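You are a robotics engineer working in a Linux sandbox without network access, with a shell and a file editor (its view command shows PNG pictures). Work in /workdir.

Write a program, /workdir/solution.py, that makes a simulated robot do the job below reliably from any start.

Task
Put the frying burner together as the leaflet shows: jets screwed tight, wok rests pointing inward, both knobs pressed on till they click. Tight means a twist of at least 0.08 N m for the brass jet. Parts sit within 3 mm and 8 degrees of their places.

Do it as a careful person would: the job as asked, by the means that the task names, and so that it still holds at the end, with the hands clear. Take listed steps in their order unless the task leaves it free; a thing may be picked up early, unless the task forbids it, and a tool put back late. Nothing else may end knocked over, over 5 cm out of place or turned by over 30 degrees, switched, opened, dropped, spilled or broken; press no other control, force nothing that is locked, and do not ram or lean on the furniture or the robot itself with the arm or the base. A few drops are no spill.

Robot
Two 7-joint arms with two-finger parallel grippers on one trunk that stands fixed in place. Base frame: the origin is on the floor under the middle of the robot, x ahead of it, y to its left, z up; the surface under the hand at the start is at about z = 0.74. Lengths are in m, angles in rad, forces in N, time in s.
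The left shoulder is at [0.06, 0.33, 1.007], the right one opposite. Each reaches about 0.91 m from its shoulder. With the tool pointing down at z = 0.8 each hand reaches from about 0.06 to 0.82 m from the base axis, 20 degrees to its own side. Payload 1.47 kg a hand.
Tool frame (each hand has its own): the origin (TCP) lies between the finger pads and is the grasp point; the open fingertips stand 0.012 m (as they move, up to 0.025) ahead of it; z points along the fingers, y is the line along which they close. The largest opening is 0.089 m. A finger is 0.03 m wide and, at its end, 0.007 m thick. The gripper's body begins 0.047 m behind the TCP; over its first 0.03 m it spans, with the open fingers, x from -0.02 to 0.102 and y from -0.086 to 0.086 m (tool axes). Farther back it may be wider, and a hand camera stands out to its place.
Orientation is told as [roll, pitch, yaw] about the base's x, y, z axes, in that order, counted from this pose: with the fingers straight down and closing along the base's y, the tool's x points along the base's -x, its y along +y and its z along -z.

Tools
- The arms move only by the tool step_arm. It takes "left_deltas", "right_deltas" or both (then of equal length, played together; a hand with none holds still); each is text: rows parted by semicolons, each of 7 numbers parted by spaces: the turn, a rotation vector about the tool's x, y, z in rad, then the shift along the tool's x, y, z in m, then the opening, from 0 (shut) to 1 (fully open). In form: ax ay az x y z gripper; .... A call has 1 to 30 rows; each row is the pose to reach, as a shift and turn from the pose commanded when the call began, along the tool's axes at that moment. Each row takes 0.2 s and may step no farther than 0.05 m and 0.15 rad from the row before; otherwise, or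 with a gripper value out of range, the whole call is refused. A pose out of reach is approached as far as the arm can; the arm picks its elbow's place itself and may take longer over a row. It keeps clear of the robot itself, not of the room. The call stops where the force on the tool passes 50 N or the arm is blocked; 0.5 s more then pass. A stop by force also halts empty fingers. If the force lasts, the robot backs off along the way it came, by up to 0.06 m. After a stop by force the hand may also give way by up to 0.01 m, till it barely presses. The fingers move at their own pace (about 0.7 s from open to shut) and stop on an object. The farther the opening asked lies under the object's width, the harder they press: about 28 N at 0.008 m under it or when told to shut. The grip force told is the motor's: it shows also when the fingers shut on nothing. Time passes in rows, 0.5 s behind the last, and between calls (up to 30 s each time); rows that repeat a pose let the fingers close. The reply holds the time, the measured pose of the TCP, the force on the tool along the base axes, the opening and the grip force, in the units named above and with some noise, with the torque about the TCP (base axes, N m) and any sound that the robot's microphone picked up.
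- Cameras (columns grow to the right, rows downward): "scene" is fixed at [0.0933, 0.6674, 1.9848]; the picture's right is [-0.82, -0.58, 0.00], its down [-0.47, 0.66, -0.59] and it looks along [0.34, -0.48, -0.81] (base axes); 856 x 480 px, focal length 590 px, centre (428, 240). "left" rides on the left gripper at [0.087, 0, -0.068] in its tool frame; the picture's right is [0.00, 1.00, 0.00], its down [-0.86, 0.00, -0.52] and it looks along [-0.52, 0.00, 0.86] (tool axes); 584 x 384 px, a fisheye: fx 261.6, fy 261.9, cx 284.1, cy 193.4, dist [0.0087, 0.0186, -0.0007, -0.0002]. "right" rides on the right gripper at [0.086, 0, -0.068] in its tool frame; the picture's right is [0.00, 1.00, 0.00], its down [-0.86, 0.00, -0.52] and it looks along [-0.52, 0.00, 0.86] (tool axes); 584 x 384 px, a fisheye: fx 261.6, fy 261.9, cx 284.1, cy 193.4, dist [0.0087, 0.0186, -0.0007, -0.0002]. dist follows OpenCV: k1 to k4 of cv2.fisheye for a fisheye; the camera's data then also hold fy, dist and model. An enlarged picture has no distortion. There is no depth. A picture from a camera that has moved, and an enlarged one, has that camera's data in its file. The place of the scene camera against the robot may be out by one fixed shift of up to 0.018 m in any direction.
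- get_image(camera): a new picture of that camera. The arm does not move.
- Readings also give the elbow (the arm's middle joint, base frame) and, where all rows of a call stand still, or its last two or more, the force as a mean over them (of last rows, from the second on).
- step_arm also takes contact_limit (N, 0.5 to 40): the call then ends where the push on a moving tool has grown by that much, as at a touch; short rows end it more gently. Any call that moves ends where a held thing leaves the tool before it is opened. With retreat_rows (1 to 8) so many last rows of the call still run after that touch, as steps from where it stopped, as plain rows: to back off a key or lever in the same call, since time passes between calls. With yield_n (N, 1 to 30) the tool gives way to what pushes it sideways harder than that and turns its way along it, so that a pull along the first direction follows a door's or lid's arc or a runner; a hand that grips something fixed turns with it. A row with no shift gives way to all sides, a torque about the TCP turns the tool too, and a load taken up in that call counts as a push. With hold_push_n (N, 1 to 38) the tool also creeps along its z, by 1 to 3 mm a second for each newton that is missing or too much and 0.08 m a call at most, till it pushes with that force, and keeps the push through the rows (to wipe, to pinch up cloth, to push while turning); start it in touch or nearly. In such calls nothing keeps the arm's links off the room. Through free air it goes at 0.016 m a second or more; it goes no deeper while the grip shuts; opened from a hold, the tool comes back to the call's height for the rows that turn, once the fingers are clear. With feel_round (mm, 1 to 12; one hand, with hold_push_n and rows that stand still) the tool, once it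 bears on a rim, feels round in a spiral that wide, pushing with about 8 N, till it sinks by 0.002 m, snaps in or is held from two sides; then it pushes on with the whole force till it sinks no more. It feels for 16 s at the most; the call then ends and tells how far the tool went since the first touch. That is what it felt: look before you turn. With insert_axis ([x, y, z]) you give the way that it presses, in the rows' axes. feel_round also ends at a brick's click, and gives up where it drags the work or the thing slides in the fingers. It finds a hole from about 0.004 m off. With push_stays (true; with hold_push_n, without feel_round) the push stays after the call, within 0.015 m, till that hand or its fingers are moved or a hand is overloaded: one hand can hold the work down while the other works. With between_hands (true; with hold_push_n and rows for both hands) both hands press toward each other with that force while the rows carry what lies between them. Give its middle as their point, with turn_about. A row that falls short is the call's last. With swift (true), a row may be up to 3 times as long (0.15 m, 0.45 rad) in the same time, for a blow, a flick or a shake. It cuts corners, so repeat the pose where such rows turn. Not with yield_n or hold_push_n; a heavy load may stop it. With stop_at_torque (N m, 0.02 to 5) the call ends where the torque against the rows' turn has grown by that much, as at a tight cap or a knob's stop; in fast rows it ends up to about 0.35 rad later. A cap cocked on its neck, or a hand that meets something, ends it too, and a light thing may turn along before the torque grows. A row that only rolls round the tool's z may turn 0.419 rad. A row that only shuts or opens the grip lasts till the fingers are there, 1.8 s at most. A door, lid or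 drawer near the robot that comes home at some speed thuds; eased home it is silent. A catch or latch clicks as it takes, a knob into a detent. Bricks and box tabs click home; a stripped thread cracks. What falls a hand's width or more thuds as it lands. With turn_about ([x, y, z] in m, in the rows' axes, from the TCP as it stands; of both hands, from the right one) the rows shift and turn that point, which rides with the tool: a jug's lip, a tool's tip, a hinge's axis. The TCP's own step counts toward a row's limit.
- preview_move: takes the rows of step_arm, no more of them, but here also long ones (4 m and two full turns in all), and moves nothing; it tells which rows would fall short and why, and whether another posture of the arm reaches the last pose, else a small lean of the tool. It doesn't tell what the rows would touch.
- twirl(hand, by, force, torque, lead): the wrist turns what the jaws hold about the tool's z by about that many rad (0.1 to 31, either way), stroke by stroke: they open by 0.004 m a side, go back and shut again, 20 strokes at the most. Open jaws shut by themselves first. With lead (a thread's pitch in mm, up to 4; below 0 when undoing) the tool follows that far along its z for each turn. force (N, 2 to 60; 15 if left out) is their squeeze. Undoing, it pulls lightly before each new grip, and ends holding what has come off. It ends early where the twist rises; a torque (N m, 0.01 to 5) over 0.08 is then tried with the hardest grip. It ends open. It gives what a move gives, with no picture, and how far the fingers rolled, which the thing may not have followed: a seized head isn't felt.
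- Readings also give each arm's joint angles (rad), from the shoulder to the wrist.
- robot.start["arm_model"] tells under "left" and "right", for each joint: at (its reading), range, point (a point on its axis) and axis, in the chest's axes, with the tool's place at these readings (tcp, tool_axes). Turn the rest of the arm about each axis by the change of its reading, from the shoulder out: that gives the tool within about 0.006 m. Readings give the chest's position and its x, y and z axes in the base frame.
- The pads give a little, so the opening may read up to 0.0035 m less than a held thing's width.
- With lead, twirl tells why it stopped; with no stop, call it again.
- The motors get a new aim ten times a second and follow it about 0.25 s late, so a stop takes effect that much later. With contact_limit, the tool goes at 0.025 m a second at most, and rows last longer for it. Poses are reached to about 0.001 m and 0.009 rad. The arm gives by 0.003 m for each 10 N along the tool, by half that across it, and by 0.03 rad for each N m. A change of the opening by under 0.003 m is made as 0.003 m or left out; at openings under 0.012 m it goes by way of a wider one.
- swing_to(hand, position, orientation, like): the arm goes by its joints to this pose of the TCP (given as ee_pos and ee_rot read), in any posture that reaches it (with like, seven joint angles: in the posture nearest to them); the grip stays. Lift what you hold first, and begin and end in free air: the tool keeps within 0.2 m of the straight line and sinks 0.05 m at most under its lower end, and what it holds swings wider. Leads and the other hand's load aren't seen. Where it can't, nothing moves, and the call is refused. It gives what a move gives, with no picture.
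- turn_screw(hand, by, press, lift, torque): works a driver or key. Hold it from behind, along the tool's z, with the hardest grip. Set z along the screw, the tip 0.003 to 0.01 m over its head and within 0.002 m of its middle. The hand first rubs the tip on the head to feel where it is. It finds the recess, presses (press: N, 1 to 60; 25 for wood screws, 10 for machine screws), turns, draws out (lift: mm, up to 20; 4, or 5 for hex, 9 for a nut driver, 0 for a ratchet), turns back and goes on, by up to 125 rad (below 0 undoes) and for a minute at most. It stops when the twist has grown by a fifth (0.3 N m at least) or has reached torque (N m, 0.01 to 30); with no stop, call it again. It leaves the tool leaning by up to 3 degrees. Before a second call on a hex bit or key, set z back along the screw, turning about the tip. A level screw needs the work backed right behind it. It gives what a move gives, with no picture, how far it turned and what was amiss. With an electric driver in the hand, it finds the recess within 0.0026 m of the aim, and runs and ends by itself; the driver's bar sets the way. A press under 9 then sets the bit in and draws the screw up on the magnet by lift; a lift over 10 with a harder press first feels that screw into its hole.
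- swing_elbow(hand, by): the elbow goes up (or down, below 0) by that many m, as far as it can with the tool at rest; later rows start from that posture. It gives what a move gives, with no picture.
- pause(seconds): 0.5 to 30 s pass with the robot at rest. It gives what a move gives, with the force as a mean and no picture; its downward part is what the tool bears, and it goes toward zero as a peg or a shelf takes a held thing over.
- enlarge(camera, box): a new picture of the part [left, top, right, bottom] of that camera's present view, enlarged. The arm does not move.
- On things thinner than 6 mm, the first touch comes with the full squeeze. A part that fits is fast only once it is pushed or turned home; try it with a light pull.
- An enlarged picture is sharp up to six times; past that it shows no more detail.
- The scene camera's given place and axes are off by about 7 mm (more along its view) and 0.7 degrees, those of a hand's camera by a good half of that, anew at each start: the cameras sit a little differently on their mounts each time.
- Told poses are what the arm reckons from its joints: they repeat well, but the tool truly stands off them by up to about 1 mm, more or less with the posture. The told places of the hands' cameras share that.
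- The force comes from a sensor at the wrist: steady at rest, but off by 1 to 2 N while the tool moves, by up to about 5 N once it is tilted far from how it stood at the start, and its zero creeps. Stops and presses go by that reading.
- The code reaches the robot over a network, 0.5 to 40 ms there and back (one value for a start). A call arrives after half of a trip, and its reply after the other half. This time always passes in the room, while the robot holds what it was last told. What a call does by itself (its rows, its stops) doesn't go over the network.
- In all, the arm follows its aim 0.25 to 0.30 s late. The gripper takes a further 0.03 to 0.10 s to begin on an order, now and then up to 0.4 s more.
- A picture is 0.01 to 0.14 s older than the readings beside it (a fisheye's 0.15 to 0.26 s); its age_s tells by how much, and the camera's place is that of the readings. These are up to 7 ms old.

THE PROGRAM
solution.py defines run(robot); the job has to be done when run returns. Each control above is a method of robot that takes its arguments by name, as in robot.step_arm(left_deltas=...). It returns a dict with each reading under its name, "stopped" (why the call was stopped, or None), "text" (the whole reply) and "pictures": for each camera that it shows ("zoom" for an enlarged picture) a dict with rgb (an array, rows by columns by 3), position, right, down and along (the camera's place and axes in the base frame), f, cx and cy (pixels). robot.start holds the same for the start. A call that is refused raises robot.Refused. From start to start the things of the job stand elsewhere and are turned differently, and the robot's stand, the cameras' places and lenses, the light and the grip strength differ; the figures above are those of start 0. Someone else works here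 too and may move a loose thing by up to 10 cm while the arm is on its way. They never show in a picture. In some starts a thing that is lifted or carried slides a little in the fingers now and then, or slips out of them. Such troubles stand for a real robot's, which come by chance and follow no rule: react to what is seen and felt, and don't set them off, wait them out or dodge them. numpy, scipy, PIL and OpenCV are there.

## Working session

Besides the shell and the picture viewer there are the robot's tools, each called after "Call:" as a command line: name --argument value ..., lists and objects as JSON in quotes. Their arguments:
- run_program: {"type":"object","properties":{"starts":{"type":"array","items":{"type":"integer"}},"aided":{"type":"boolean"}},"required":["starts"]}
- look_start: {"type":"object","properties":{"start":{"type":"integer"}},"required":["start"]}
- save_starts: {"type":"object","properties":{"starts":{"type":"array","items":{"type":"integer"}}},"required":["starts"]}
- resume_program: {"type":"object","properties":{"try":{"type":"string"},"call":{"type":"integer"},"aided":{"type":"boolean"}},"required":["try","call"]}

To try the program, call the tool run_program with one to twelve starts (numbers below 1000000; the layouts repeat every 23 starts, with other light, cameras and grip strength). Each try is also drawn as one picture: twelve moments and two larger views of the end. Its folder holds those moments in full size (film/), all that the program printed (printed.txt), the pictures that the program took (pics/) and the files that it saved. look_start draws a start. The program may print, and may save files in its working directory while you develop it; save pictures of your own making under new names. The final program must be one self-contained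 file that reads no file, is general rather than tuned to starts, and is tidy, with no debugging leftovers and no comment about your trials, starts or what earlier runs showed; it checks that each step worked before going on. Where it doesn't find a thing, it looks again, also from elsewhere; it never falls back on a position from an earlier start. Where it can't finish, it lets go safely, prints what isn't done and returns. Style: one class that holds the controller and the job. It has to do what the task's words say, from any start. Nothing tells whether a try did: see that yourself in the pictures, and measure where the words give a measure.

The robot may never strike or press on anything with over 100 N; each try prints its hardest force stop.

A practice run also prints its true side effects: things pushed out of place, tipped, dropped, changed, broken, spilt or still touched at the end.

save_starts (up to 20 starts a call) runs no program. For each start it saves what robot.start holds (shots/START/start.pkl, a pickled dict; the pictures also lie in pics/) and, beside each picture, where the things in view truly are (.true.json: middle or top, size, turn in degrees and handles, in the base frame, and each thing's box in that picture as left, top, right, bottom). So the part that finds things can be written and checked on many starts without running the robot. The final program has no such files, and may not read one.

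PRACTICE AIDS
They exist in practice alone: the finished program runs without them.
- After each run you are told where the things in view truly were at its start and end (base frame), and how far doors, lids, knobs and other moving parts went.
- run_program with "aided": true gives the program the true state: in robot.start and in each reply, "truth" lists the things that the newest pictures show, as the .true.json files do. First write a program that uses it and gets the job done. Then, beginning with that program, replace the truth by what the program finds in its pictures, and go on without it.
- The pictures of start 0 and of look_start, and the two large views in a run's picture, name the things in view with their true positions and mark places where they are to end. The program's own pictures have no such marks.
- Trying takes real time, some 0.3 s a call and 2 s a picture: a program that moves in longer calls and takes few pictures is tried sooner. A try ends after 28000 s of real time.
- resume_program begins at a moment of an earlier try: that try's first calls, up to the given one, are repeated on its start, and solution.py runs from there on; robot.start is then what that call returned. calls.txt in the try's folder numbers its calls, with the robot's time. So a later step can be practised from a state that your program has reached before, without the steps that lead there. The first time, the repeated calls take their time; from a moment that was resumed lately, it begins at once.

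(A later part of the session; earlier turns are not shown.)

Call:
run_program --starts '[0,1,2,3,4,5,6,7,8,9,10,11]' --aided true

```text
start 0: the program crashed; ended at 527 s after 322 calls; force stops 0; side effects: burner spreader is still touched; picture: runs/015_start0/film.png
truly, at the start (base frame, m): fibre seal middle [0.519, 0.186, 0.744], turned -91.0 degrees; burner head middle [0.643, 0.168, 0.766], turned -56.0 degrees; flame spreader middle [0.445, 0.173, 0.755], turned -84.0 degrees; wind shield middle [0.601, 0.407, 0.76], turned -17.0 degrees; wok rest middle [0.394, -0.277, 0.781], turned -72.0 degrees; wok rest middle [0.64, -0.226, 0.781], turned -86.0 degrees; wok rest middle [0.811, -0.35, 0.781], turned 18.0 degrees; wok rest middle [0.515, -0.427, 0.781], turned -148.0 degrees; brass jet middle [0.724, -0.251, 0.755], turned 45.0 degrees; brass jet middle [0.722, -0.481, 0.755], turned -43.0 degrees; brass jet middle [0.368, -0.177, 0.755], turned -176.0 degrees; brass jet middle [0.469, -0.354, 0.748], turned -13.0 degrees; brass jet middle [0.744, -0.209, 0.755], turned -112.0 degrees; brass jet middle [0.365, -0.385, 0.755], turned 6.0 degrees; red valve knob middle [0.425, 0.005, 0.756], turned -73.0 degrees; black valve knob middle [0.513, 0.252, 0.756], turned 85.0 degrees
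truly, at the end (base frame, m): burner head middle [0.665, -0.02, 0.824], turned -92.0 degrees; flame spreader middle [0.664, -0.02, 0.849], turned -99.0 degrees; wind shield middle [0.601, 0.407, 0.76], turned -17.0 degrees; wok rest middle [0.394, -0.277, 0.781], turned -72.0 degrees; wok rest middle [0.64, -0.226, 0.781], turned -86.0 degrees; wok rest middle [0.811, -0.35, 0.781], turned 18.0 degrees; wok rest middle [0.515, -0.427, 0.781], turned -148.0 degrees; brass jet middle [0.724, -0.251, 0.755], turned 45.0 degrees; brass jet middle [0.722, -0.481, 0.755], turned -43.0 degrees; brass jet middle [0.368, -0.177, 0.755], turned -176.0 degrees; brass jet middle [0.7, -0.001, 0.828], turned -47.0 degrees; brass jet middle [0.744, -0.209, 0.755], turned -112.0 degrees; brass jet middle [0.365, -0.385, 0.755], turned 6.0 degrees; black valve knob middle [0.513, 0.252, 0.756], turned 85.0 degrees; leaflet middle [0.905, -0.021, 0.873], turned -94.0 degrees; jet rack middle [0.525, -0.254, 0.748], turned -95.0 degrees
Traceback (most recent call last):
  File "solution.py", line 1547, in run
    BurnerJob(robot).run()
    ~~~~~~~~~~~~~~~~~~~~^^
  File "solution.py", line 1465, in run
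    seat.done = self.fill(seat)
                ~~~~~~~~~^^^^^^
  File "solution.py", line 1443, in fill
    self.bring(seat)
    ~~~~~~~~~~^^^^^^
  File "solution.py", line 1564, in bring
    return _bring(self, seat)
  File "solution.py", line 1424, in bring
    self.insert(plan, seat)
    ~~~~~~~~~~~^^^^^^^^^^^^
  File "solution.py", line 1243, in insert
    short = self.lower(hand, goal, 0.002)
  File "solution.py", line 386, in lower
    self.move(hand, self.shifted(goal, z=-beyond), stride=0.004, contact_limit=5)
    ~~~~~~~~~^^^^^^^^^^^^^^^^^^^^^^^^^^^^^^^^^^^^^^^^^^^^^^^^^^^^^^^^^^^^^^^^^^^^
  File "solution.py", line 335, in move
    return self.play(hand, poses + poses[-1:] * settle, **options)
           ~~~~~~~~~^^^^^^^^^^^^^^^^^^^^^^^^^^^^^^^^^^^^^^^^^^^^^^
  File "solution.py", line 317, in play
    reply = self.call('step_arm', **{hand + '_deltas': self.rows(hand, poses[:count], widths)}, **options)
  File "solution.py", line 257, in call
    self.log_call(control, arguments, reply)  # DEV
    ~~~~~~~~~~~~~^^^^^^^^^^^^^^^^^^^^^^^^^^^
  File "solution.py", line 1504, in log_call
    raise SystemError('watchdog')
SystemError: watchdog

start 1: the program crashed; ended at 557 s after 321 calls; force stops 0; side effects: none; picture: runs/015_start1/film.png
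truly, at the start (base frame, m): fibre seal middle [0.42, 0.004, 0.744], turned 41.0 degrees; burner head middle [0.675, 0.193, 0.766], turned 32.0 degrees; flame spreader middle [0.375, 0.097, 0.755], turned -36.0 degrees; wind shield middle [0.733, 0.408, 0.76], turned 54.0 degrees; wok rest middle [0.711, -0.405, 0.781], turned 12.0 degrees; wok rest middle [0.379, -0.212, 0.781], turned 4.0 degrees; wok rest middle [0.623, -0.488, 0.781], turned 101.0 degrees; wok rest middle [0.812, -0.34, 0.781], turned 102.0 degrees; brass jet middle [0.411, -0.162, 0.755], turned -178.0 degrees; brass jet middle [0.489, -0.251, 0.755], turned -120.0 degrees; brass jet middle [0.573, -0.17, 0.763], turned 82.0 degrees; brass jet middle [0.615, -0.274, 0.763], turned 148.0 degrees; brass jet middle [0.467, 0.022, 0.749], turned 131.0 degrees; brass jet middle [0.718, -0.277, 0.755], turned -168.0 degrees; red valve knob middle [0.619, -0.334, 0.756], turned 140.0 degrees; black valve knob middle [0.529, 0.132, 0.756], turned -31.0 degrees
truly, at the end (base frame, m): burner head middle [0.665, -0.02, 0.824], turned 27.0 degrees; flame spreader middle [0.375, 0.097, 0.755], turned -36.0 degrees; wind shield middle [0.733, 0.408, 0.76], turned 54.0 degrees; wok rest middle [0.711, -0.405, 0.781], turned 12.0 degrees; wok rest middle [0.379, -0.212, 0.781], turned 4.0 degrees; wok rest middle [0.623, -0.488, 0.781], turned 101.0 degrees; wok rest middle [0.812, -0.34, 0.781], turned 102.0 degrees; brass jet middle [0.411, -0.162, 0.755], turned -178.0 degrees; brass jet middle [0.489, -0.251, 0.755], turned -120.0 degrees; brass jet middle [0.573, -0.17, 0.763], turned 82.0 degrees; brass jet middle [0.615, -0.274, 0.763], turned 148.0 degrees; brass jet middle [0.7, -0.001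, 0.828], turned 11.0 degrees; brass jet middle [0.718, -0.277, 0.755], turned -168.0 degrees; red valve knob middle [0.619, -0.334, 0.756], turned 140.0 degrees; black valve knob middle [0.529, 0.132, 0.756], turned -31.0 degrees; leaflet middle [0.907, -0.062, 0.873], turned -85.0 degrees
Setback: the jet is not where it was.
Setback: the jet does not get tight.
Traceback (most recent call last):
  File "solution.py", line 1547, in run
    BurnerJob(robot).run()
    ~~~~~~~~~~~~~~~~~~~~^^
  File "solution.py", line 1465, in run
    seat.done = self.fill(seat)
                ~~~~~~~~~^^^^^^
  File "solution.py", line 1447, in fill
    (self.screw if seat.kind == 'jet' else self.press)(seat.part, seat)
    ~~~~~~~~~~~~~~~~~~~~~~~~~~~~~~~~~~~~~~~~~~~~~~~~~~^^^^^^^^^^^^^^^^^
  File "solution.py", line 1310, in screw
    plan = self.reach_round(jet, seat)
  File "solution.py", line 1299, in reach_round
    self.measure_host(seat, self.look(plan.hand, self.corners(seat.host)))
                            ~~~~~~~~~^^^^^^^^^^^^^^^^^^^^^^^^^^^^^^^^^^^^
  File "solution.py", line 459, in look
    return [self.snap(hand), self.zoom(hand, points)]
            ~~~~~~~~~^^^^^^
  File "solution.py", line 444, in snap
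    return self.picture(hand, self.call('get_image', camera=hand)['pictures'][hand])
                              ~~~~~~~~~^^^^^^^^^^^^^^^^^^^^^^^^^^
  File "solution.py", line 257, in call
    self.log_call(control, arguments, reply)  # DEV
    ~~~~~~~~~~~~~^^^^^^^^^^^^^^^^^^^^^^^^^^^
  File "solution.py", line 1504, in log_call
    raise SystemError('watchdog')
SystemError: watchdog

start 2: the program did not end by itself; ended at 164 s after 138 calls; force stops 0; side effects: none; picture: runs/015_start2/film.png
truly, at the start (base frame, m): fibre seal middle [0.456, 0.086, 0.744], turned -121.0 degrees; burner head middle [0.723, 0.218, 0.766], turned -84.0 degrees; flame spreader middle [0.513, 0.251, 0.755], turned -98.0 degrees; wind shield middle [0.627, 0.438, 0.76], turned 90.0 degrees; wok rest middle [0.725, -0.258, 0.781], turned -153.0 degrees; wok rest middle [0.586, -0.381, 0.781], turned 28.0 degrees; wok rest middle [0.807, -0.334, 0.781], turned 45.0 degrees; wok rest middle [0.779, -0.166, 0.781], turned -97.0 degrees; brass jet middle [0.584, -0.097, 0.755], turned -66.0 degrees; brass jet middle [0.523, -0.152, 0.755], turned -116.0 degrees; brass jet middle [0.487, -0.279, 0.755], turned 81.0 degrees; brass jet middle [0.499, -0.07, 0.755], turned -1.0 degrees; brass jet middle [0.581, -0.26, 0.763], turned 163.0 degrees; brass jet middle [0.631, -0.107, 0.748], turned 120.0 degrees; red valve knob middle [0.389, -0.036, 0.756], turned -151.0 degrees; black valve knob middle [0.444, 0.212, 0.756], turned 128.0 degrees
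truly, at the end (base frame, m): burner head middle [0.716, 0.03, 0.824], turned -90.0 degrees; flame spreader middle [0.513, 0.251, 0.755], turned -98.0 degrees; wind shield middle [0.627, 0.438, 0.76], turned 90.0 degrees; wok rest middle [0.725, -0.258, 0.781], turned -153.0 degrees; wok rest middle [0.586, -0.381, 0.781], turned 28.0 degrees; wok rest middle [0.807, -0.334, 0.781], turned 45.0 degrees; wok rest middle [0.779, -0.166, 0.781], turned -97.0 degrees; brass jet middle [0.584, -0.097, 0.755], turned -66.0 degrees; brass jet middle [0.523, -0.152, 0.755], turned -116.0 degrees; brass jet middle [0.487, -0.279, 0.755], turned 81.0 degrees; brass jet middle [0.499, -0.07, 0.755], turned -1.0 degrees; brass jet middle [0.581, -0.26, 0.763], turned 163.0 degrees; brass jet middle [0.631, -0.107, 0.748], turned 120.0 degrees; red valve knob middle [0.389, -0.036, 0.756], turned -151.0 degrees; black valve knob middle [0.444, 0.212, 0.756], turned 128.0 degrees; leaflet middle [0.946, 0.095, 0.873], turned -98.0 degrees

start 3: the program crashed; ended at 545 s after 342 calls; force stops 0; side effects: none; picture: runs/015_start3/film.png
truly, at the start (base frame, m): fibre seal middle [0.477, 0.152, 0.744], turned 175.0 degrees; burner head middle [0.694, 0.154, 0.766], turned 20.0 degrees; flame spreader middle [0.435, 0.039, 0.755], turned 109.0 degrees; wind shield middle [0.653, 0.334, 0.76], turned 103.0 degrees; wok rest middle [0.512, -0.398, 0.781], turned -104.0 degrees; wok rest middle [0.411, -0.403, 0.781], turned -37.0 degrees; wok rest middle [0.711, -0.181, 0.781], turned 0.0 degrees; wok rest middle [0.399, -0.205, 0.781], turned 31.0 degrees; brass jet middle [0.695, -0.295, 0.755], turned -8.0 degrees; brass jet middle [0.609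, -0.184, 0.755], turned -129.0 degrees; brass jet middle [0.354, -0.073, 0.755], turned 152.0 degrees; brass jet middle [0.655, -0.268, 0.755], turned -62.0 degrees; brass jet middle [0.699, -0.248, 0.755], turned -38.0 degrees; brass jet middle [0.634, -0.386, 0.755], turned 41.0 degrees; red valve knob middle [0.526, -0.126, 0.756], turned 133.0 degrees; black valve knob middle [0.433, -0.038, 0.756], turned 105.0 degrees
truly, at the end (base frame, m): burner head middle [0.665, -0.02, 0.824], turned 25.0 degrees; flame spreader middle [0.435, 0.039, 0.755], turned 109.0 degrees; wind shield middle [0.653, 0.334, 0.76], turned 103.0 degrees; wok rest middle [0.512, -0.398, 0.781], turned -104.0 degrees; wok rest middle [0.411, -0.403, 0.781], turned -37.0 degrees; wok rest middle [0.711, -0.181, 0.781], turned 0.0 degrees; wok rest middle [0.399, -0.205, 0.781], turned 31.0 degrees; brass jet middle [0.695, -0.295, 0.755], turned -8.0 degrees; brass jet middle [0.701, -0.003, 0.828], turned -122.0 degrees; brass jet middle [0.354, -0.073, 0.755], turned 152.0 degrees; brass jet middle [0.655, -0.268, 0.755], turned -62.0 degrees; brass jet middle [0.699, -0.248, 0.755], turned -38.0 degrees; brass jet middle [0.634, -0.386, 0.755], turned 41.0 degrees; red valve knob middle [0.526, -0.126, 0.756], turned 133.0 degrees; black valve knob middle [0.433, -0.038, 0.756], turned 105.0 degrees; leaflet middle [0.893, 0.022, 0.873], turned -88.0 degrees
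Setback: the jet does not get tight.
Traceback (most recent call last):
  File "solution.py", line 1547, in run
    BurnerJob(robot).run()
    ~~~~~~~~~~~~~~~~~~~~^^
  File "solution.py", line 1465, in run
    seat.done = self.fill(seat)
                ~~~~~~~~~^^^^^^
  File "solution.py", line 1447, in fill
    (self.screw if seat.kind == 'jet' else self.press)(seat.part, seat)
    ~~~~~~~~~~~~~~~~~~~~~~~~~~~~~~~~~~~~~~~~~~~~~~~~~~^^^^^^^^^^^^^^^^^
  File "solution.py", line 1328, in screw
    self.set_fingers(hand, JET_OPENING)
    ~~~~~~~~~~~~~~~~^^^^^^^^^^^^^^^^^^^
  File "solution.py", line 339, in set_fingers
    self.play(hand, [self.aim[hand]] * 2)
    ~~~~~~~~~^^^^^^^^^^^^^^^^^^^^^^^^^^^^
  File "solution.py", line 317, in play
    reply = self.call('step_arm', **{hand + '_deltas': self.rows(hand, poses[:count], widths)}, **options)
  File "solution.py", line 257, in call
    self.log_call(control, arguments, reply)  # DEV
    ~~~~~~~~~~~~~^^^^^^^^^^^^^^^^^^^^^^^^^^^
  File "solution.py", line 1504, in log_call
    raise SystemError('watchdog')
SystemError: watchdog

start 4: the program crashed; ended at 517 s after 353 calls; force stops 0; side effects: none; picture: runs/015_start4/film.png
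truly, at the start (base frame, m): fibre seal middle [0.332, -0.124, 0.744], turned -113.0 degrees; burner head middle [0.7, 0.11, 0.766], turned 49.0 degrees; flame spreader middle [0.365, 0.003, 0.755], turned 29.0 degrees; wind shield middle [0.673, 0.309, 0.76], turned 152.0 degrees; wok rest middle [0.666, -0.521, 0.781], turned 87.0 degrees; wok rest middle [0.555, -0.474, 0.781], turned -148.0 degrees; wok rest middle [0.427, -0.327, 0.781], turned 84.0 degrees; wok rest middle [0.679, -0.306, 0.781], turned 27.0 degrees; brass jet middle [0.69, -0.399, 0.755], turned -65.0 degrees; brass jet middle [0.754, -0.425, 0.755], turned -177.0 degrees; brass jet middle [0.643, -0.245, 0.755], turned 157.0 degrees; brass jet middle [0.51, 0.016, 0.755], turned 149.0 degrees; brass jet middle [0.377, -0.336, 0.755], turned -60.0 degrees; brass jet middle [0.702, -0.256, 0.755], turned -80.0 degrees; red valve knob middle [0.635, -0.399, 0.756], turned 131.0 degrees; black valve knob middle [0.504, 0.155, 0.756], turned -16.0 degrees
truly, at the end (base frame, m): burner head middle [0.665, -0.069, 0.824], turned 30.0 degrees; flame spreader middle [0.365, 0.003, 0.755], turned 29.0 degrees; wind shield middle [0.673, 0.309, 0.76], turned 152.0 degrees; wok rest middle [0.666, -0.521, 0.781], turned 87.0 degrees; wok rest middle [0.555, -0.474, 0.781], turned -148.0 degrees; wok rest middle [0.427, -0.327, 0.781], turned 84.0 degrees; wok rest middle [0.679, -0.306, 0.781], turned 27.0 degrees; brass jet middle [0.69, -0.399, 0.755], turned -65.0 degrees; brass jet middle [0.754, -0.425, 0.755], turned -177.0 degrees; brass jet middle [0.643, -0.245, 0.755], turned 157.0 degrees; brass jet middle [0.51, 0.016, 0.755], turned 149.0 degrees; brass jet middle [0.7, -0.049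, 0.828], turned -32.0 degrees; brass jet middle [0.702, -0.256, 0.755], turned -80.0 degrees; red valve knob middle [0.635, -0.399, 0.756], turned 131.0 degrees; black valve knob middle [0.504, 0.155, 0.756], turned -16.0 degrees; leaflet middle [0.904, -0.157, 0.873], turned -91.0 degrees
Setback: the jet does not get tight.
Setback: the jet does not get tight.
Traceback (most recent call last):
  File "solution.py", line 1547, in run
    BurnerJob(robot).run()
    ~~~~~~~~~~~~~~~~~~~~^^
  File "solution.py", line 1465, in run
    seat.done = self.fill(seat)
                ~~~~~~~~~^^^^^^
  File "solution.py", line 1447, in fill
    (self.screw if seat.kind == 'jet' else self.press)(seat.part, seat)
    ~~~~~~~~~~~~~~~~~~~~~~~~~~~~~~~~~~~~~~~~~~~~~~~~~~^^^^^^^^^^^^^^^^^
  File "solution.py", line 1328, in screw
    self.set_fingers(hand, JET_OPENING)
    ~~~~~~~~~~~~~~~~^^^^^^^^^^^^^^^^^^^
  File "solution.py", line 339, in set_fingers
    self.play(hand, [self.aim[hand]] * 2)
    ~~~~~~~~~^^^^^^^^^^^^^^^^^^^^^^^^^^^^
  File "solution.py", line 317, in play
    reply = self.call('step_arm', **{hand + '_deltas': self.rows(hand, poses[:count], widths)}, **options)
  File "solution.py", line 257, in call
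    self.log_call(control, arguments, reply)  # DEV
    ~~~~~~~~~~~~~^^^^^^^^^^^^^^^^^^^^^^^^^^^
  File "solution.py", line 1504, in log_call
    raise SystemError('watchdog')
SystemError: watchdog

start 5: the program crashed; ended at 568 s after 373 calls; force stops 0; side effects: burner jet2 is still touched; picture: runs/015_start5/film.png
truly, at the start (base frame, m): fibre seal middle [0.726, 0.189, 0.744], turned 76.0 degrees; burner head middle [0.635, 0.064, 0.766], turned -93.0 degrees; flame spreader middle [0.352, 0.014, 0.755], turned 131.0 degrees; wind shield middle [0.493, 0.32, 0.76], turned -119.0 degrees; wok rest middle [0.655, -0.276, 0.781], turned -137.0 degrees; wok rest middle [0.481, -0.23, 0.781], turned -95.0 degrees; wok rest middle [0.747, -0.287, 0.781], turned -116.0 degrees; wok rest middle [0.311, -0.287, 0.781], turned -178.0 degrees; brass jet middle [0.433, -0.403, 0.755], turned 34.0 degrees; brass jet middle [0.515, -0.428, 0.748], turned 89.0 degrees; brass jet middle [0.644, -0.562, 0.755], turned 54.0 degrees; brass jet middle [0.782, -0.466, 0.755], turned 85.0 degrees; brass jet middle [0.599, -0.524, 0.755], turned 122.0 degrees; brass jet middle [0.699, -0.51, 0.755], turned -52.0 degrees; red valve knob middle [0.427, -0.495, 0.756], turned -180.0 degrees; black valve knob middle [0.338, -0.223, 0.756], turned -9.0 degrees
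truly, at the end (base frame, m): burner head middle [0.665, -0.12, 0.824], turned -94.0 degrees; flame spreader middle [0.352, 0.014, 0.755], turned 131.0 degrees; wind shield middle [0.493, 0.32, 0.76], turned -119.0 degrees; wok rest middle [0.655, -0.276, 0.781], turned -137.0 degrees; wok rest middle [0.481, -0.23, 0.781], turned -95.0 degrees; wok rest middle [0.747, -0.287, 0.781], turned -116.0 degrees; wok rest middle [0.311, -0.287, 0.781], turned -178.0 degrees; brass jet middle [0.433, -0.403, 0.755], turned 34.0 degrees; brass jet middle [0.701, -0.102, 0.828], turned -168.0 degrees; brass jet middle [0.644, -0.562, 0.755], turned 54.0 degrees; brass jet middle [0.782, -0.466, 0.755], turned 85.0 degrees; brass jet middle [0.599, -0.524, 0.755], turned 122.0 degrees; brass jet middle [0.699, -0.51, 0.755], turned -52.0 degrees; red valve knob middle [0.427, -0.495, 0.756], turned -180.0 degrees; black valve knob middle [0.338, -0.223, 0.756], turned -9.0 degrees; leaflet middle [0.904, -0.129, 0.873], turned -90.0 degrees
Setback: the jet did not get to a free place.
Setback: the jet does not get tight.
Traceback (most recent call last):
  File "solution.py", line 1547, in run
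    BurnerJob(robot).run()
    ~~~~~~~~~~~~~~~~~~~~^^
  File "solution.py", line 1465, in run
    seat.done = self.fill(seat)
                ~~~~~~~~~^^^^^^
  File "solution.py", line 1447, in fill
    (self.screw if seat.kind == 'jet' else self.press)(seat.part, seat)
    ~~~~~~~~~~~~~~~~~~~~~~~~~~~~~~~~~~~~~~~~~~~~~~~~~~^^^^^^^^^^^^^^^^^
  File "solution.py", line 1323, in screw
    free = self.play(hand, list(stroke[1:]), swift=swift, stop_at_torque=TIGHT if slow_strokes else 0.06)
  File "solution.py", line 317, in play
    reply = self.call('step_arm', **{hand + '_deltas': self.rows(hand, poses[:count], widths)}, **options)
  File "solution.py", line 257, in call
    self.log_call(control, arguments, reply)  # DEV
    ~~~~~~~~~~~~~^^^^^^^^^^^^^^^^^^^^^^^^^^^
  File "solution.py", line 1504, in log_call
    raise SystemError('watchdog')
SystemError: watchdog

start 6: the program crashed; ended at 495 s after 312 calls; force stops 0; side effects: burner jet6 is still touched; picture: runs/015_start6/film.png
truly, at the start (base frame, m): fibre seal middle [0.489, 0.233, 0.744], turned -13.0 degrees; burner head middle [0.637, 0.139, 0.766], turned -27.0 degrees; flame spreader middle [0.814, 0.355, 0.755], turned -51.0 degrees; wind shield middle [0.569, 0.423, 0.76], turned -4.0 degrees; wok rest middle [0.689, -0.29, 0.781], turned -77.0 degrees; wok rest middle [0.64, -0.388, 0.781], turned -28.0 degrees; wok rest middle [0.601, -0.48, 0.781], turned -5.0 degrees; wok rest middle [0.685, -0.154, 0.781], turned -1.0 degrees; brass jet middle [0.492, 0.065, 0.755], turned 131.0 degrees; brass jet middle [0.35, -0.003, 0.755], turned 157.0 degrees; brass jet middle [0.554, -0.286, 0.763], turned 106.0 degrees; brass jet middle [0.515, -0.408, 0.755], turned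 -128.0 degrees; brass jet middle [0.452, -0.115, 0.755], turned 71.0 degrees; brass jet middle [0.431, -0.185, 0.755], turned -5.0 degrees; red valve knob middle [0.437, 0.025, 0.756], turned -97.0 degrees; black valve knob middle [0.594, 0.291, 0.756], turned 149.0 degrees
truly, at the end (base frame, m): burner head middle [0.665, -0.02, 0.824], turned -35.0 degrees; flame spreader middle [0.814, 0.355, 0.755], turned -51.0 degrees; wind shield middle [0.569, 0.423, 0.76], turned -4.0 degrees; wok rest middle [0.689, -0.29, 0.781], turned -77.0 degrees; wok rest middle [0.64, -0.388, 0.781], turned -28.0 degrees; wok rest middle [0.601, -0.48, 0.781], turned -5.0 degrees; wok rest middle [0.685, -0.154, 0.781], turned -1.0 degrees; brass jet middle [0.492, 0.065, 0.755], turned 131.0 degrees; brass jet middle [0.35, -0.003, 0.755], turned 157.0 degrees; brass jet middle [0.554, -0.286, 0.763], turned 106.0 degrees; brass jet middle [0.515, -0.408, 0.755], turned -128.0 degrees; brass jet middle [0.452, -0.115, 0.755], turned 71.0 degrees; brass jet middle [0.701, -0.003, 0.828], turned -50.0 degrees; red valve knob middle [0.437, 0.025, 0.756], turned -97.0 degrees; black valve knob middle [0.594, 0.291, 0.756], turned 149.0 degrees; leaflet middle [0.915, -0.04, 0.873], turned -93.0 degrees
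Setback: the jet does not get tight.
Traceback (most recent call last):
  File "solution.py", line 1547, in run
    BurnerJob(robot).run()
    ~~~~~~~~~~~~~~~~~~~~^^
  File "solution.py", line 1465, in run
    seat.done = self.fill(seat)
                ~~~~~~~~~^^^^^^
  File "solution.py", line 1447, in fill
    (self.screw if seat.kind == 'jet' else self.press)(seat.part, seat)
    ~~~~~~~~~~~~~~~~~~~~~~~~~~~~~~~~~~~~~~~~~~~~~~~~~~^^^^^^^^^^^^^^^^^
  File "solution.py", line 1323, in screw
    free = self.play(hand, list(stroke[1:]), swift=swift, stop_at_torque=TIGHT if slow_strokes else 0.06)
  File "solution.py", line 317, in play
    reply = self.call('step_arm', **{hand + '_deltas': self.rows(hand, poses[:count], widths)}, **options)
  File "solution.py", line 257, in call
    self.log_call(control, arguments, reply)  # DEV
    ~~~~~~~~~~~~~^^^^^^^^^^^^^^^^^^^^^^^^^^^
  File "solution.py", line 1504, in log_call
    raise SystemError('watchdog')
SystemError: watchdog

start 7: the program crashed; ended at 500 s after 332 calls; force stops 0; side effects: none; picture: runs/015_start7/film.png
truly, at the start (base frame, m): fibre seal middle [0.441, 0.417, 0.744], turned 144.0 degrees; burner head middle [0.642, 0.216, 0.766], turned -36.0 degrees; flame spreader middle [0.494, 0.263, 0.755], turned -163.0 degrees; wind shield middle [0.613, 0.48, 0.76], turned 98.0 degrees; wok rest middle [0.663, -0.086, 0.781], turned 123.0 degrees; wok rest middle [0.795, -0.242, 0.781], turned 173.0 degrees; wok rest middle [0.539, -0.363, 0.781], turned 101.0 degrees; wok rest middle [0.699, -0.164, 0.781], turned 164.0 degrees; brass jet middle [0.621, -0.365, 0.755], turned 117.0 degrees; brass jet middle [0.592, -0.276, 0.755], turned 86.0 degrees; brass jet middle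 [0.392, -0.277, 0.755], turned -155.0 degrees; brass jet middle [0.416, -0.057, 0.755], turned 172.0 degrees; brass jet middle [0.451, -0.014, 0.755], turned -80.0 degrees; brass jet middle [0.767, -0.079, 0.755], turned -84.0 degrees; red valve knob middle [0.41, -0.2, 0.756], turned -138.0 degrees; black valve knob middle [0.605, 0.347, 0.756], turned -20.0 degrees
truly, at the end (base frame, m): burner head middle [0.665, 0.08, 0.824], turned -35.0 degrees; flame spreader middle [0.494, 0.263, 0.755], turned -163.0 degrees; wind shield middle [0.613, 0.48, 0.76], turned 98.0 degrees; wok rest middle [0.663, -0.086, 0.781], turned 123.0 degrees; wok rest middle [0.795, -0.242, 0.781], turned 173.0 degrees; wok rest middle [0.539, -0.363, 0.781], turned 101.0 degrees; wok rest middle [0.699, -0.164, 0.781], turned 164.0 degrees; brass jet middle [0.701, 0.097, 0.828], turned -136.0 degrees; brass jet middle [0.592, -0.276, 0.755], turned 86.0 degrees; brass jet middle [0.392, -0.277, 0.755], turned -155.0 degrees; brass jet middle [0.416, -0.057, 0.755], turned 172.0 degrees; brass jet middle [0.451, -0.014, 0.755], turned -80.0 degrees; brass jet middle [0.767, -0.079, 0.755], turned -84.0 degrees; red valve knob middle [0.41, -0.2, 0.756], turned -138.0 degrees; black valve knob middle [0.605, 0.347, 0.756], turned -20.0 degrees; leaflet middle [0.914, 0.046, 0.873], turned -93.0 degrees
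Setback: the jet does not get tight.
Setback: the jet does not get tight.
Traceback (most recent call last):
  File "solution.py", line 1547, in run
    BurnerJob(robot).run()
    ~~~~~~~~~~~~~~~~~~~~^^
  File "solution.py", line 1465, in run
    seat.done = self.fill(seat)
                ~~~~~~~~~^^^^^^
  File "solution.py", line 1447, in fill
    (self.screw if seat.kind == 'jet' else self.press)(seat.part, seat)
    ~~~~~~~~~~~~~~~~~~~~~~~~~~~~~~~~~~~~~~~~~~~~~~~~~~^^^^^^^^^^^^^^^^^
  File "solution.py", line 1333, in screw
    self.play(hand, back + back[-1:], swift=plan.swift)
    ~~~~~~~~~^^^^^^^^^^^^^^^^^^^^^^^^^^^^^^^^^^^^^^^^^^
  File "solution.py", line 317, in play
    reply = self.call('step_arm', **{hand + '_deltas': self.rows(hand, poses[:count], widths)}, **options)
  File "solution.py", line 257, in call
    self.log_call(control, arguments, reply)  # DEV
    ~~~~~~~~~~~~~^^^^^^^^^^^^^^^^^^^^^^^^^^^
  File "solution.py", line 1504, in log_call
    raise SystemError('watchdog')
SystemError: watchdog

start 8: the program crashed; ended at 544 s after 328 calls; force stops 0; side effects: burner jet6 is still touched; picture: runs/015_start8/film.png
truly, at the start (base frame, m): fibre seal middle [0.685, 0.234, 0.744], turned 20.0 degrees; burner head middle [0.382, 0.068, 0.766], turned -159.0 degrees; flame spreader middle [0.516, 0.191, 0.755], turned 122.0 degrees; wind shield middle [0.709, 0.434, 0.76], turned -102.0 degrees; wok rest middle [0.785, -0.348, 0.781], turned -131.0 degrees; wok rest middle [0.624, -0.473, 0.781], turned 44.0 degrees; wok rest middle [0.674, -0.162, 0.781], turned 23.0 degrees; wok rest middle [0.467, -0.397, 0.781], turned -57.0 degrees; brass jet middle [0.564, -0.411, 0.755], turned 163.0 degrees; brass jet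 middle [0.55, -0.235, 0.763], turned -42.0 degrees; brass jet middle [0.748, -0.486, 0.755], turned 158.0 degrees; brass jet middle [0.386, -0.153, 0.755], turned -152.0 degrees; brass jet middle [0.678, -0.321, 0.755], turned -32.0 degrees; brass jet middle [0.832, -0.445, 0.755], turned -166.0 degrees; red valve knob middle [0.392, -0.096, 0.756], turned 117.0 degrees; black valve knob middle [0.381, 0.236, 0.756], turned -127.0 degrees
truly, at the end (base frame, m): burner head middle [0.665, -0.02, 0.824], turned 146.0 degrees; flame spreader middle [0.516, 0.191, 0.755], turned 122.0 degrees; wind shield middle [0.709, 0.434, 0.76], turned -102.0 degrees; wok rest middle [0.785, -0.348, 0.781], turned -131.0 degrees; wok rest middle [0.624, -0.473, 0.781], turned 44.0 degrees; wok rest middle [0.674, -0.162, 0.781], turned 23.0 degrees; wok rest middle [0.467, -0.397, 0.781], turned -57.0 degrees; brass jet middle [0.564, -0.411, 0.755], turned 163.0 degrees; brass jet middle [0.55, -0.235, 0.763], turned -42.0 degrees; brass jet middle [0.748, -0.486, 0.755], turned 158.0 degrees; brass jet middle [0.386, -0.153, 0.755], turned -152.0 degrees; brass jet middle [0.678, -0.321, 0.755], turned -32.0 degrees; brass jet middle [0.701, -0.003, 0.828], turned -128.0 degrees; red valve knob middle [0.392, -0.096, 0.756], turned 117.0 degrees; black valve knob middle [0.381, 0.236, 0.756], turned -127.0 degrees; leaflet middle [0.892, 0.057, 0.873], turned -94.0 degrees
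Setback: the head has shifted in the fingers.
Setback: the jet does not get tight.
Traceback (most recent call last):
  File "solution.py", line 1547, in run
    BurnerJob(robot).run()
    ~~~~~~~~~~~~~~~~~~~~^^
  File "solution.py", line 1465, in run
    seat.done = self.fill(seat)
                ~~~~~~~~~^^^^^^
  File "solution.py", line 1447, in fill
    (self.screw if seat.kind == 'jet' else self.press)(seat.part, seat)
    ~~~~~~~~~~~~~~~~~~~~~~~~~~~~~~~~~~~~~~~~~~~~~~~~~~^^^^^^^^^^^^^^^^^
  File "solution.py", line 1325, in screw
    twist = self.twist(hand) - idle if slow_strokes else 0
            ~~~~~~~~~~^^^^^^
  File "solution.py", line 1290, in twist
    return self.call('pause', seconds=0.5)[hand + '_wrist_torque'][2]
           ~~~~~~~~~^^^^^^^^^^^^^^^^^^^^^^
  File "solution.py", line 257, in call
    self.log_call(control, arguments, reply)  # DEV
    ~~~~~~~~~~~~~^^^^^^^^^^^^^^^^^^^^^^^^^^^
  File "solution.py", line 1504, in log_call
    raise SystemError('watchdog')
SystemError: watchdog

start 9: the program crashed; ended at 478 s after 298 calls; force stops 0; side effects: burner jet5 is still touched; picture: runs/015_start9/film.png
truly, at the start (base frame, m): fibre seal middle [0.399, 0.035, 0.744], turned -107.0 degrees; burner head middle [0.661, 0.112, 0.766], turned 38.0 degrees; flame spreader middle [0.353, 0.251, 0.755], turned -24.0 degrees; wind shield middle [0.64, 0.32, 0.76], turned -155.0 degrees; wok rest middle [0.573, -0.401, 0.781], turned -126.0 degrees; wok rest middle [0.845, -0.389, 0.781], turned 35.0 degrees; wok rest middle [0.678, -0.212, 0.781], turned -50.0 degrees; wok rest middle [0.802, -0.289, 0.781], turned 0.0 degrees; brass jet middle [0.507, -0.33, 0.755], turned -114.0 degrees; brass jet middle [0.592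, -0.232, 0.763], turned -134.0 degrees; brass jet middle [0.646, -0.385, 0.755], turned 39.0 degrees; brass jet middle [0.451, -0.265, 0.755], turned -25.0 degrees; brass jet middle [0.366, -0.203, 0.755], turned 143.0 degrees; brass jet middle [0.633, -0.336, 0.755], turned -45.0 degrees; red valve knob middle [0.399, -0.05, 0.756], turned 55.0 degrees; black valve knob middle [0.434, -0.124, 0.756], turned -143.0 degrees
truly, at the end (base frame, m): burner head middle [0.665, -0.02, 0.824], turned 26.0 degrees; flame spreader middle [0.353, 0.251, 0.755], turned -24.0 degrees; wind shield middle [0.64, 0.32, 0.76], turned -155.0 degrees; wok rest middle [0.573, -0.401, 0.781], turned -126.0 degrees; wok rest middle [0.845, -0.389, 0.781], turned 35.0 degrees; wok rest middle [0.678, -0.212, 0.781], turned -50.0 degrees; wok rest middle [0.802, -0.289, 0.781], turned 0.0 degrees; brass jet middle [0.507, -0.33, 0.755], turned -114.0 degrees; brass jet middle [0.592, -0.232, 0.763], turned -134.0 degrees; brass jet middle [0.646, -0.385, 0.755], turned 39.0 degrees; brass jet middle [0.451, -0.265, 0.755], turned -25.0 degrees; brass jet middle [0.701, -0.002, 0.828], turned -157.0 degrees; brass jet middle [0.633, -0.336, 0.755], turned -45.0 degrees; red valve knob middle [0.399, -0.05, 0.756], turned 55.0 degrees; black valve knob middle [0.434, -0.124, 0.756], turned -143.0 degrees; leaflet middle [0.885, 0.113, 0.873], turned -85.0 degrees
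Setback: the jet does not get tight.
Traceback (most recent call last):
  File "solution.py", line 1547, in run
    BurnerJob(robot).run()
    ~~~~~~~~~~~~~~~~~~~~^^
  File "solution.py", line 1465, in run
    seat.done = self.fill(seat)
                ~~~~~~~~~^^^^^^
  File "solution.py", line 1447, in fill
    (self.screw if seat.kind == 'jet' else self.press)(seat.part, seat)
    ~~~~~~~~~~~~~~~~~~~~~~~~~~~~~~~~~~~~~~~~~~~~~~~~~~^^^^^^^^^^^^^^^^^
  File "solution.py", line 1315, in screw
    if abs(self.set_fingers(hand, 0) - 0.016) > 0.004:
           ~~~~~~~~~~~~~~~~^^^^^^^^^
  File "solution.py", line 339, in set_fingers
    self.play(hand, [self.aim[hand]] * 2)
    ~~~~~~~~~^^^^^^^^^^^^^^^^^^^^^^^^^^^^
  File "solution.py", line 317, in play
    reply = self.call('step_arm', **{hand + '_deltas': self.rows(hand, poses[:count], widths)}, **options)
  File "solution.py", line 257, in call
    self.log_call(control, arguments, reply)  # DEV
    ~~~~~~~~~~~~~^^^^^^^^^^^^^^^^^^^^^^^^^^^
  File "solution.py", line 1504, in log_call
    raise SystemError('watchdog')
SystemError: watchdog

start 10: the program crashed; ended at 515 s after 368 calls; force stops 0; side effects: burner jet5 is still touched; picture: runs/015_start10/film.png
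truly, at the start (base frame, m): fibre seal middle [0.52, 0.255, 0.744], turned 105.0 degrees; burner head middle [0.698, 0.161, 0.766], turned 27.0 degrees; flame spreader middle [0.365, 0.24, 0.755], turned 67.0 degrees; wind shield middle [0.674, 0.409, 0.76], turned 151.0 degrees; wok rest middle [0.362, -0.096, 0.781], turned -154.0 degrees; wok rest middle [0.584, -0.141, 0.781], turned -21.0 degrees; wok rest middle [0.578, -0.439, 0.781], turned 35.0 degrees; wok rest middle [0.872, -0.303, 0.781], turned 67.0 degrees; brass jet middle [0.715, -0.172, 0.755], turned 81.0 degrees; brass jet middle [0.513, -0.159, 0.755], turned 163.0 degrees; brass jet middle [0.683, -0.408, 0.755], turned -11.0 degrees; brass jet middle [0.618, -0.266, 0.755], turned 76.0 degrees; brass jet middle [0.39, -0.283, 0.755], turned 57.0 degrees; brass jet middle [0.678, -0.212, 0.755], turned -26.0 degrees; red valve knob middle [0.484, 0.049, 0.756], turned 81.0 degrees; black valve knob middle [0.417, 0.162, 0.756], turned -129.0 degrees
truly, at the end (base frame, m): burner head middle [0.665, -0.02, 0.824], turned 29.0 degrees; flame spreader middle [0.365, 0.24, 0.755], turned 67.0 degrees; wind shield middle [0.674, 0.409, 0.76], turned 151.0 degrees; wok rest middle [0.362, -0.096, 0.781], turned -154.0 degrees; wok rest middle [0.584, -0.141, 0.781], turned -21.0 degrees; wok rest middle [0.578, -0.439, 0.781], turned 35.0 degrees; wok rest middle [0.872, -0.303, 0.781], turned 67.0 degrees; brass jet middle [0.715, -0.172, 0.755], turned 81.0 degrees; brass jet middle [0.513, -0.159, 0.755], turned 163.0 degrees; brass jet middle [0.683, -0.408, 0.755], turned -11.0 degrees; brass jet middle [0.618, -0.266, 0.755], turned 76.0 degrees; brass jet middle [0.7, -0.001, 0.828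], turned -156.0 degrees; brass jet middle [0.678, -0.212, 0.755], turned -26.0 degrees; red valve knob middle [0.484, 0.049, 0.756], turned 81.0 degrees; black valve knob middle [0.417, 0.162, 0.756], turned -129.0 degrees; leaflet middle [0.895, -0.022, 0.873], turned -87.0 degrees
Setback: the jet does not get tight.
Setback: the jet does not get tight.
Traceback (most recent call last):
  File "solution.py", line 1547, in run
    BurnerJob(robot).run()
    ~~~~~~~~~~~~~~~~~~~~^^
  File "solution.py", line 1465, in run
    seat.done = self.fill(seat)
                ~~~~~~~~~^^^^^^
  File "solution.py", line 1447, in fill
    (self.screw if seat.kind == 'jet' else self.press)(seat.part, seat)
    ~~~~~~~~~~~~~~~~~~~~~~~~~~~~~~~~~~~~~~~~~~~~~~~~~~^^^^^^^^^^^^^^^^^
  File "solution.py", line 1323, in screw
    free = self.play(hand, list(stroke[1:]), swift=swift, stop_at_torque=TIGHT if slow_strokes else 0.06)
  File "solution.py", line 317, in play
    reply = self.call('step_arm', **{hand + '_deltas': self.rows(hand, poses[:count], widths)}, **options)
  File "solution.py", line 257, in call
    self.log_call(control, arguments, reply)  # DEV
    ~~~~~~~~~~~~~^^^^^^^^^^^^^^^^^^^^^^^^^^^
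  File "solution.py", line 1504, in log_call
    raise SystemError('watchdog')
SystemError: watchdog

start 11: the program crashed; ended at 518 s after 371 calls; force stops 0; side effects: none; picture: runs/015_start11/film.png
truly, at the start (base frame, m): fibre seal middle [0.441, 0.262, 0.744], turned 78.0 degrees; burner head middle [0.715, 0.176, 0.766], turned 113.0 degrees; flame spreader middle [0.559, 0.248, 0.755], turned -166.0 degrees; wind shield middle [0.727, 0.373, 0.76], turned -91.0 degrees; wok rest middle [0.515, 0.156, 0.781], turned -85.0 degrees; wok rest middle [0.686, -0.198, 0.781], turned 62.0 degrees; wok rest middle [0.604, -0.329, 0.781], turned -179.0 degrees; wok rest middle [0.889, -0.253, 0.781], turned -93.0 degrees; brass jet middle [0.764, -0.171, 0.755], turned -44.0 degrees; brass jet middle [0.467, -0.073, 0.755], turned -50.0 degrees; brass jet middle [0.411, 0.076, 0.755], turned -129.0 degrees; brass jet middle [0.589, -0.4, 0.755], turned 75.0 degrees; brass jet middle [0.394, -0.005, 0.755], turned -142.0 degrees; brass jet middle [0.669, -0.298, 0.755], turned 114.0 degrees; red valve knob middle [0.44, -0.221, 0.756], turned -170.0 degrees; black valve knob middle [0.567, 0.389, 0.756], turned 96.0 degrees
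truly, at the end (base frame, m): burner head middle [0.665, 0.03, 0.824], turned 85.0 degrees; flame spreader middle [0.559, 0.248, 0.755], turned -166.0 degrees; wind shield middle [0.727, 0.373, 0.76], turned -91.0 degrees; wok rest middle [0.515, 0.156, 0.781], turned -85.0 degrees; wok rest middle [0.686, -0.198, 0.781], turned 62.0 degrees; wok rest middle [0.604, -0.329, 0.781], turned -179.0 degrees; wok rest middle [0.889, -0.253, 0.781], turned -93.0 degrees; brass jet middle [0.764, -0.171, 0.755], turned -44.0 degrees; brass jet middle [0.467, -0.073, 0.755], turned -50.0 degrees; brass jet middle [0.411, 0.076, 0.755], turned -129.0 degrees; brass jet middle [0.589, -0.4, 0.755], turned 75.0 degrees; brass jet middle [0.394, -0.005, 0.755], turned -142.0 degrees; brass jet middle [0.701, 0.047, 0.828], turned 121.0 degrees; red valve knob middle [0.44, -0.221, 0.756], turned -170.0 degrees; black valve knob middle [0.567, 0.389, 0.756], turned 96.0 degrees; leaflet middle [0.915, 0.023, 0.873], turned -87.0 degrees
Setback: the jet does not get tight.
Setback: the jet does not get tight.
Setback: the jet does not get tight.
Traceback (most recent call last):
  File "solution.py", line 1547, in run
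    BurnerJob(robot).run()
    ~~~~~~~~~~~~~~~~~~~~^^
  File "solution.py", line 1465, in run
    seat.done = self.fill(seat)
                ~~~~~~~~~^^^^^^
  File "solution.py", line 1445, in fill
    self.check_seated(seat, seat.proud)
    ~~~~~~~~~~~~~~~~~^^^^^^^^^^^^^^^^^^
  File "solution.py", line 1390, in check_seated
    views = self.look(hand, self.corners(part))
  File "solution.py", line 459, in look
    return [self.snap(hand), self.zoom(hand, points)]
                             ~~~~~~~~~^^^^^^^^^^^^^^
  File "solution.py", line 455, in zoom
    return self.picture(hand, self.call('enlarge', camera=hand, box=box)['pictures']['zoom'])
                              ~~~~~~~~~^^^^^^^^^^^^^^^^^^^^^^^^^^^^^^^^^
  File "solution.py", line 257, in call
    self.log_call(control, arguments, reply)  # DEV
    ~~~~~~~~~~~~~^^^^^^^^^^^^^^^^^^^^^^^^^^^
  File "solution.py", line 1504, in log_call
    raise SystemError('watchdog')
SystemError: watchdog
```

```bash
cd /workdir; for i in 0 4 11; do echo "-- $i"; grep -E " stroke | strokes |slip probe|SETBACK" runs/015_start$i/log.txt | head -16 | cut -c1-100; done; echo; tail -4 runs/015_start2/log.txt | cut -c1-200; cat runs/015_start2/printed.txt | tail -5; tail -2 runs/015_start2/calls.txt | cut -c1-200; grep "==== " runs/015_start0/log.txt
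```

```text
-- 0
 293.0 strokes left False 2.28
 301.7 stroke 2.28 True 0 [-2.9, -0.7, 0.1]
 316.9 stroke 2.28 True 0 [-2.6, -1.7, 0.1]
 330.1 stroke 2.28 True 0 [-2.6, -1.1, 0.1]
 345.7 stroke 2.28 True 0 [-1.4, -1.5, 3.6]
 359.3 stroke 2.28 True 0 [-3.0, -1.1, 0.0]
 372.1 stroke 2.28 True 0 [-3.1, -1.5, 2.7]
 382.1 stroke 0.114 False 0 [-0.8, 0.5, 1.2]
 393.4 stroke 0.575 True 0.01 [-2.2, -1.3, 0.8]
 405.1 stroke 0.575 True -0.01 [-2.2, -1.0, 0.5]
 415.7 stroke 2.28 True 0 [-2.8, -1.8, 0.3]
 428.3 stroke 1.14 False 0 [-0.8, 1.1, 0.3]
 440.8 stroke 0.225 False 0.01 [-0.7, 0.4, 0.2]
 453.8 stroke 0.45 False -0.01 [-0.6, 1.0, 0.4]
 462.9 stroke 0.125 False -0.03 [-0.4, 1.2, 0.4]
 472.5 stroke 0.175 False -0.01 [-0.5, 0.4, 0.1]
-- 4
 245.0 strokes right True 5.28
 251.8 stroke 5.28 True 0 [0.3, 0.1, 0.0]
 265.8 stroke 5.28 True 0 [-3.4, -0.9, 1.0]
 278.9 stroke 5.28 True 0 [-3.1, -0.6, 0.4]
 290.0 stroke 2.816 False 0 [-3.3, 0.8, 0.4]
 301.7 stroke 0.175 False 0 [-0.8, -0.2, 0.0]
 313.0 stroke 0.35 False -0.06 [-1.4, 1.6, -0.1]
 319.7 stroke 0.05 False -0.05 [-1.5, 1.1, -0.5]
 326.2 stroke 0.025 False -0.02 [-0.5, 0.2, 0.0]
 333.4 stroke 0.05 False 0 [-0.2, -0.5, -0.1]
 340.0 stroke 0.05 False -0.02 [-1.2, 0.0, -0.3]
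 344.2 SETBACK the jet does not get tight
 355.6 strokes right True 5.28
 359.4 stroke 0 False 0 [-3.9, 2.9, -0.2]
 369.4 stroke 0.175 False 0.02 [-0.8, -0.2, -0.2]
 378.1 stroke 0.15 False -0.01 [-1.3, 1.0, 0.2]
-- 11
 242.3 strokes left True 5.4
 249.8 stroke 5.4 True 0 [-0.4, 0.1, 0.0]
 263.5 stroke 5.4 True 0 [-0.7, -0.3, 0.3]
 276.8 stroke 5.4 True 0 [-0.6, -0.5, -0.2]
 287.0 stroke 0.3375 False 0 [-0.5, 0.4, 0.8]
 298.6 stroke 0.575 True 0 [0.6, 0.0, 2.6]
 309.5 stroke 0.575 True -0.01 [0.1, -0.1, -0.1]
 315.6 stroke 1.013 False 0 [-2.8, 3.2, 2.0]
 325.8 stroke 0.2 False 0 [-0.1, 0.3, 0.6]
 336.3 stroke 0.25 False -0.02 [-0.6, 1.1, 0.5]
 343.0 stroke 0.05 False -0.02 [-0.6, 1.0, 0.3]
 347.2 SETBACK the jet does not get tight
 359.1 strokes left True 5.4
 362.8 stroke 0 False 0 [-2.7, 2.4, 1.3]
 374.0 stroke 0.275 False -0.04 [-0.8, 1.6, 0.6]
 380.9 stroke 0.05 False -0.06 [-1.1, 1.4, 0.3]

 164.3   fit013 base 0.65 moved -0.1 -0.2 0.0 0.0 0.0 0.0 
 164.3   fit014 head 0.69 moved 0.4 -0.4 0.5 -0.0 -0.1 -0.1 true-est 1 -0 -1 tilt 0
 164.3 seated head 0.688 [0.42 -0.36 0.51] 0.0587
 164.3 (real 445) ==== seat jet
137 164.3 s get_image
138 164.3 s enlarge
  99.8 (real 297) ==== seat seal
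 139.7 (real 378) ==== seat head
 167.7 (real 453) ==== seat jet
 496.6 (real 1265) ==== seat spreader
```

```bash
cd /workdir; awk '$1>=284 && $1<=327' runs/015_start4/log.txt | cut -c1-150; awk '$1>=472 && $1<=497' runs/015_start0/log.txt | cut -c1-150
```

```text
 284.4    . r 13 {'swift': True} [701.5 -49.0 854.1] F [-0.4, 0.1, -0.3] Tz 0 w 0.0207 j3 0.604 
 285.9    . r 4 {'swift': True} [701.5 -49.1 854.6] F [-0.4, -0.1, -0.2] Tz 0.01 w 0.0207 j3 0.721 
 287.3    . r 2  [701.2 -48.9 854.8] F [-1.5, -0.9, -0.3] Tz 0.02 w 0.016 j3 0.719 
 290.0    . r 15 {'swift': True, 'stop_at_torque': 0.06} [699.1 -48.0 854.3] F [-3.3, 0.8, 0.4] Tz -0.1 w 0.0156 j3 0.325 stopped in row 9 (right hand
 290.0 stroke 2.816 False 0 [-3.3, 0.8, 0.4]
 291.4    . r 2  [700.0 -49.1 854.3] F [-0.4, 0.1, 0.0] Tz 0.01 w 0.0207 j3 0.326 
 294.2    . r 10 {'swift': True} [702.1 -49.9 854.4] F [0.0, -0.5, 0.1] Tz 0.01 w 0.0207 j3 0.681 
 295.7    . r 2  [701.8 -49.8 854.4] F [0.0, 0.1, 0.1] Tz 0.03 w 0.016 j3 0.681 
 300.4    . r 23 {'swift': False, 'stop_at_torque': 0.14} [701.5 -50.1 854.3] F [0.3, -0.9, 0.5] Tz 0.02 w 0.0156 j3 0.654 stopped in row 9 (right han
 301.7 stroke 0.175 False 0 [-0.8, -0.2, 0.0]
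 302.8    . r 2  [701.5 -50.2 854.3] F [-0.3, 0.0, -0.2] Tz 0 w 0.0207 j3 0.654 
 304.0    . r 2 {'swift': True} [702.2 -49.2 854.5] F [-0.4, -0.1, -0.2] Tz 0 w 0.0207 j3 0.674 
 305.4    . r 2  [702.2 -49.4 854.5] F [-0.9, -1.1, -0.1] Tz 0.02 w 0.016 j3 0.674 
 311.2    . r 23 {'swift': False, 'stop_at_torque': 0.14} [701.2 -49.8 854.3] F [-0.3, -0.3, 0.5] Tz 0.01 w 0.016 j3 0.621 stopped in row 16 (right ha
 313.0 stroke 0.35 False -0.06 [-1.4, 1.6, -0.1]
 314.4    . r 2  [701.5 -50.6 854.2] F [-0.2, 0.2, -0.1] Tz 0 w 0.0207 j3 0.621 
 315.6    . r 2 {'swift': True} [701.4 -49.4 853.9] F [-0.5, 0.0, 0.0] Tz 0.01 w 0.0207 j3 0.661 
 317.0    . r 2  [701.4 -49.4 854.1] F [-0.5, 0.0, 0.0] Tz -0.01 w 0.016 j3 0.661 
 318.4    . r 23 {'swift': False, 'stop_at_torque': 0.14} [702.0 -50.3 854.0] F [-1.1, -0.1, -0.5] Tz -0.01 w 0.016 j3 0.651 stopped in row 4 (right h
 319.7 stroke 0.05 False -0.05 [-1.5, 1.1, -0.5]
 321.0    . r 2  [702.3 -50.6 854.1] F [-0.5, 0.0, -0.5] Tz 0 w 0.0207 j3 0.651 
 322.2    . r 2 {'swift': True} [701.2 -49.0 854.5] F [-0.5, 0.2, -0.1] Tz 0 w 0.0207 j3 0.658 
 323.7    . r 2  [701.2 -49.3 854.4] F [-0.4, 0.0, -0.1] Tz 0 w 0.016 j3 0.658 
 325.0    . r 23 {'swift': False, 'stop_at_torque': 0.14} [701.8 -50.4 854.2] F [-0.1, -0.3, 0.1] Tz 0 w 0.016 j3 0.653 stopped in row 3 (right hand):
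 326.2 stroke 0.025 False -0.02 [-0.5, 0.2, 0.0]
 472.5 stroke 0.175 False -0.01 [-0.5, 0.4, 0.1]
 473.7    . l 2  [698.7 -3.2 854.6] F [0.0, 0.0, -0.1] Tz -0.01 w 0.0203 j3 0.007 
 475.1    . l 3 {'swift': False} [696.8 -3.6 855.1] F [-0.1, -0.1, 0.1] Tz 0 w 0.0203 j3 -0.03 
 476.5    . l 2  [697.0 -3.6 855.3] F [0.7, -0.6, 0.3] Tz 0.05 w 0.016 j3 -0.03 
 485.0    . l 23 {'swift': False, 'stop_at_torque': 0.14} [697.7 -1.7 855.1] F [1.6, -2.8, 1.2] Tz 0.11 w 0.016 j3 0.101 
 486.2 stroke 0.575 True 0.13 [1.8, -2.7, 1.6]
 487.6    . l 3  [697.1 -1.1 854.9] F [1.5, -3.0, 0.9] Tz 0.1 w 0.016 j3 0.117 
 489.4    . l 3  [697.4 -1.1 854.9] F [0.7, -2.8, 1.0] Tz 0.11 w 0.0156 j3 0.129 
 490.8    . l 3  [697.1 -0.7 854.8] F [1.3, -4.3, 0.9] Tz 0.16 w 0.016 j3 0.143 
 492.1    . l 3  [696.7 -0.2 854.6] F [1.4, -3.9, 1.0] Tz 0.14 w 0.016 j3 0.155 
 492.1 slip probe [0.11, 0.12, 0.17, 0.15] 27.5
 493.9    . l 2  [696.7 -0.2 854.6] F [-0.2, 0.0, 0.2] Tz 0 w 0.0203 j3 0.155 
 495.4    . l 4  [696.6 1.8 888.4] F [-0.3, 0.2, 0.0] Tz 0 w 0.0203 j3 0.162 
 496.6   fit031 head 0.59 moved -0.8 0.5 0.0 -0.0 0.0 -1.5 true-est -0 0 -0 tilt 0
 496.6   fit032 jet 0.66 moved -0.1 -0.1 -0.4 -0.3 -0.5 14.7 true-est -0 0 1 tilt 0
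 496.6 seated jet 0.6564 [-0.11 -0.07 -0.38] 0.5423
 496.6 (real 1265) ==== seat spreader
 496.6 plan spreader left   0.1092 tilts 5 5 w 0.05 gaps 0.005 0.005 [443.6 173.3 779.2] [664.3 -19.5 873.6]
```

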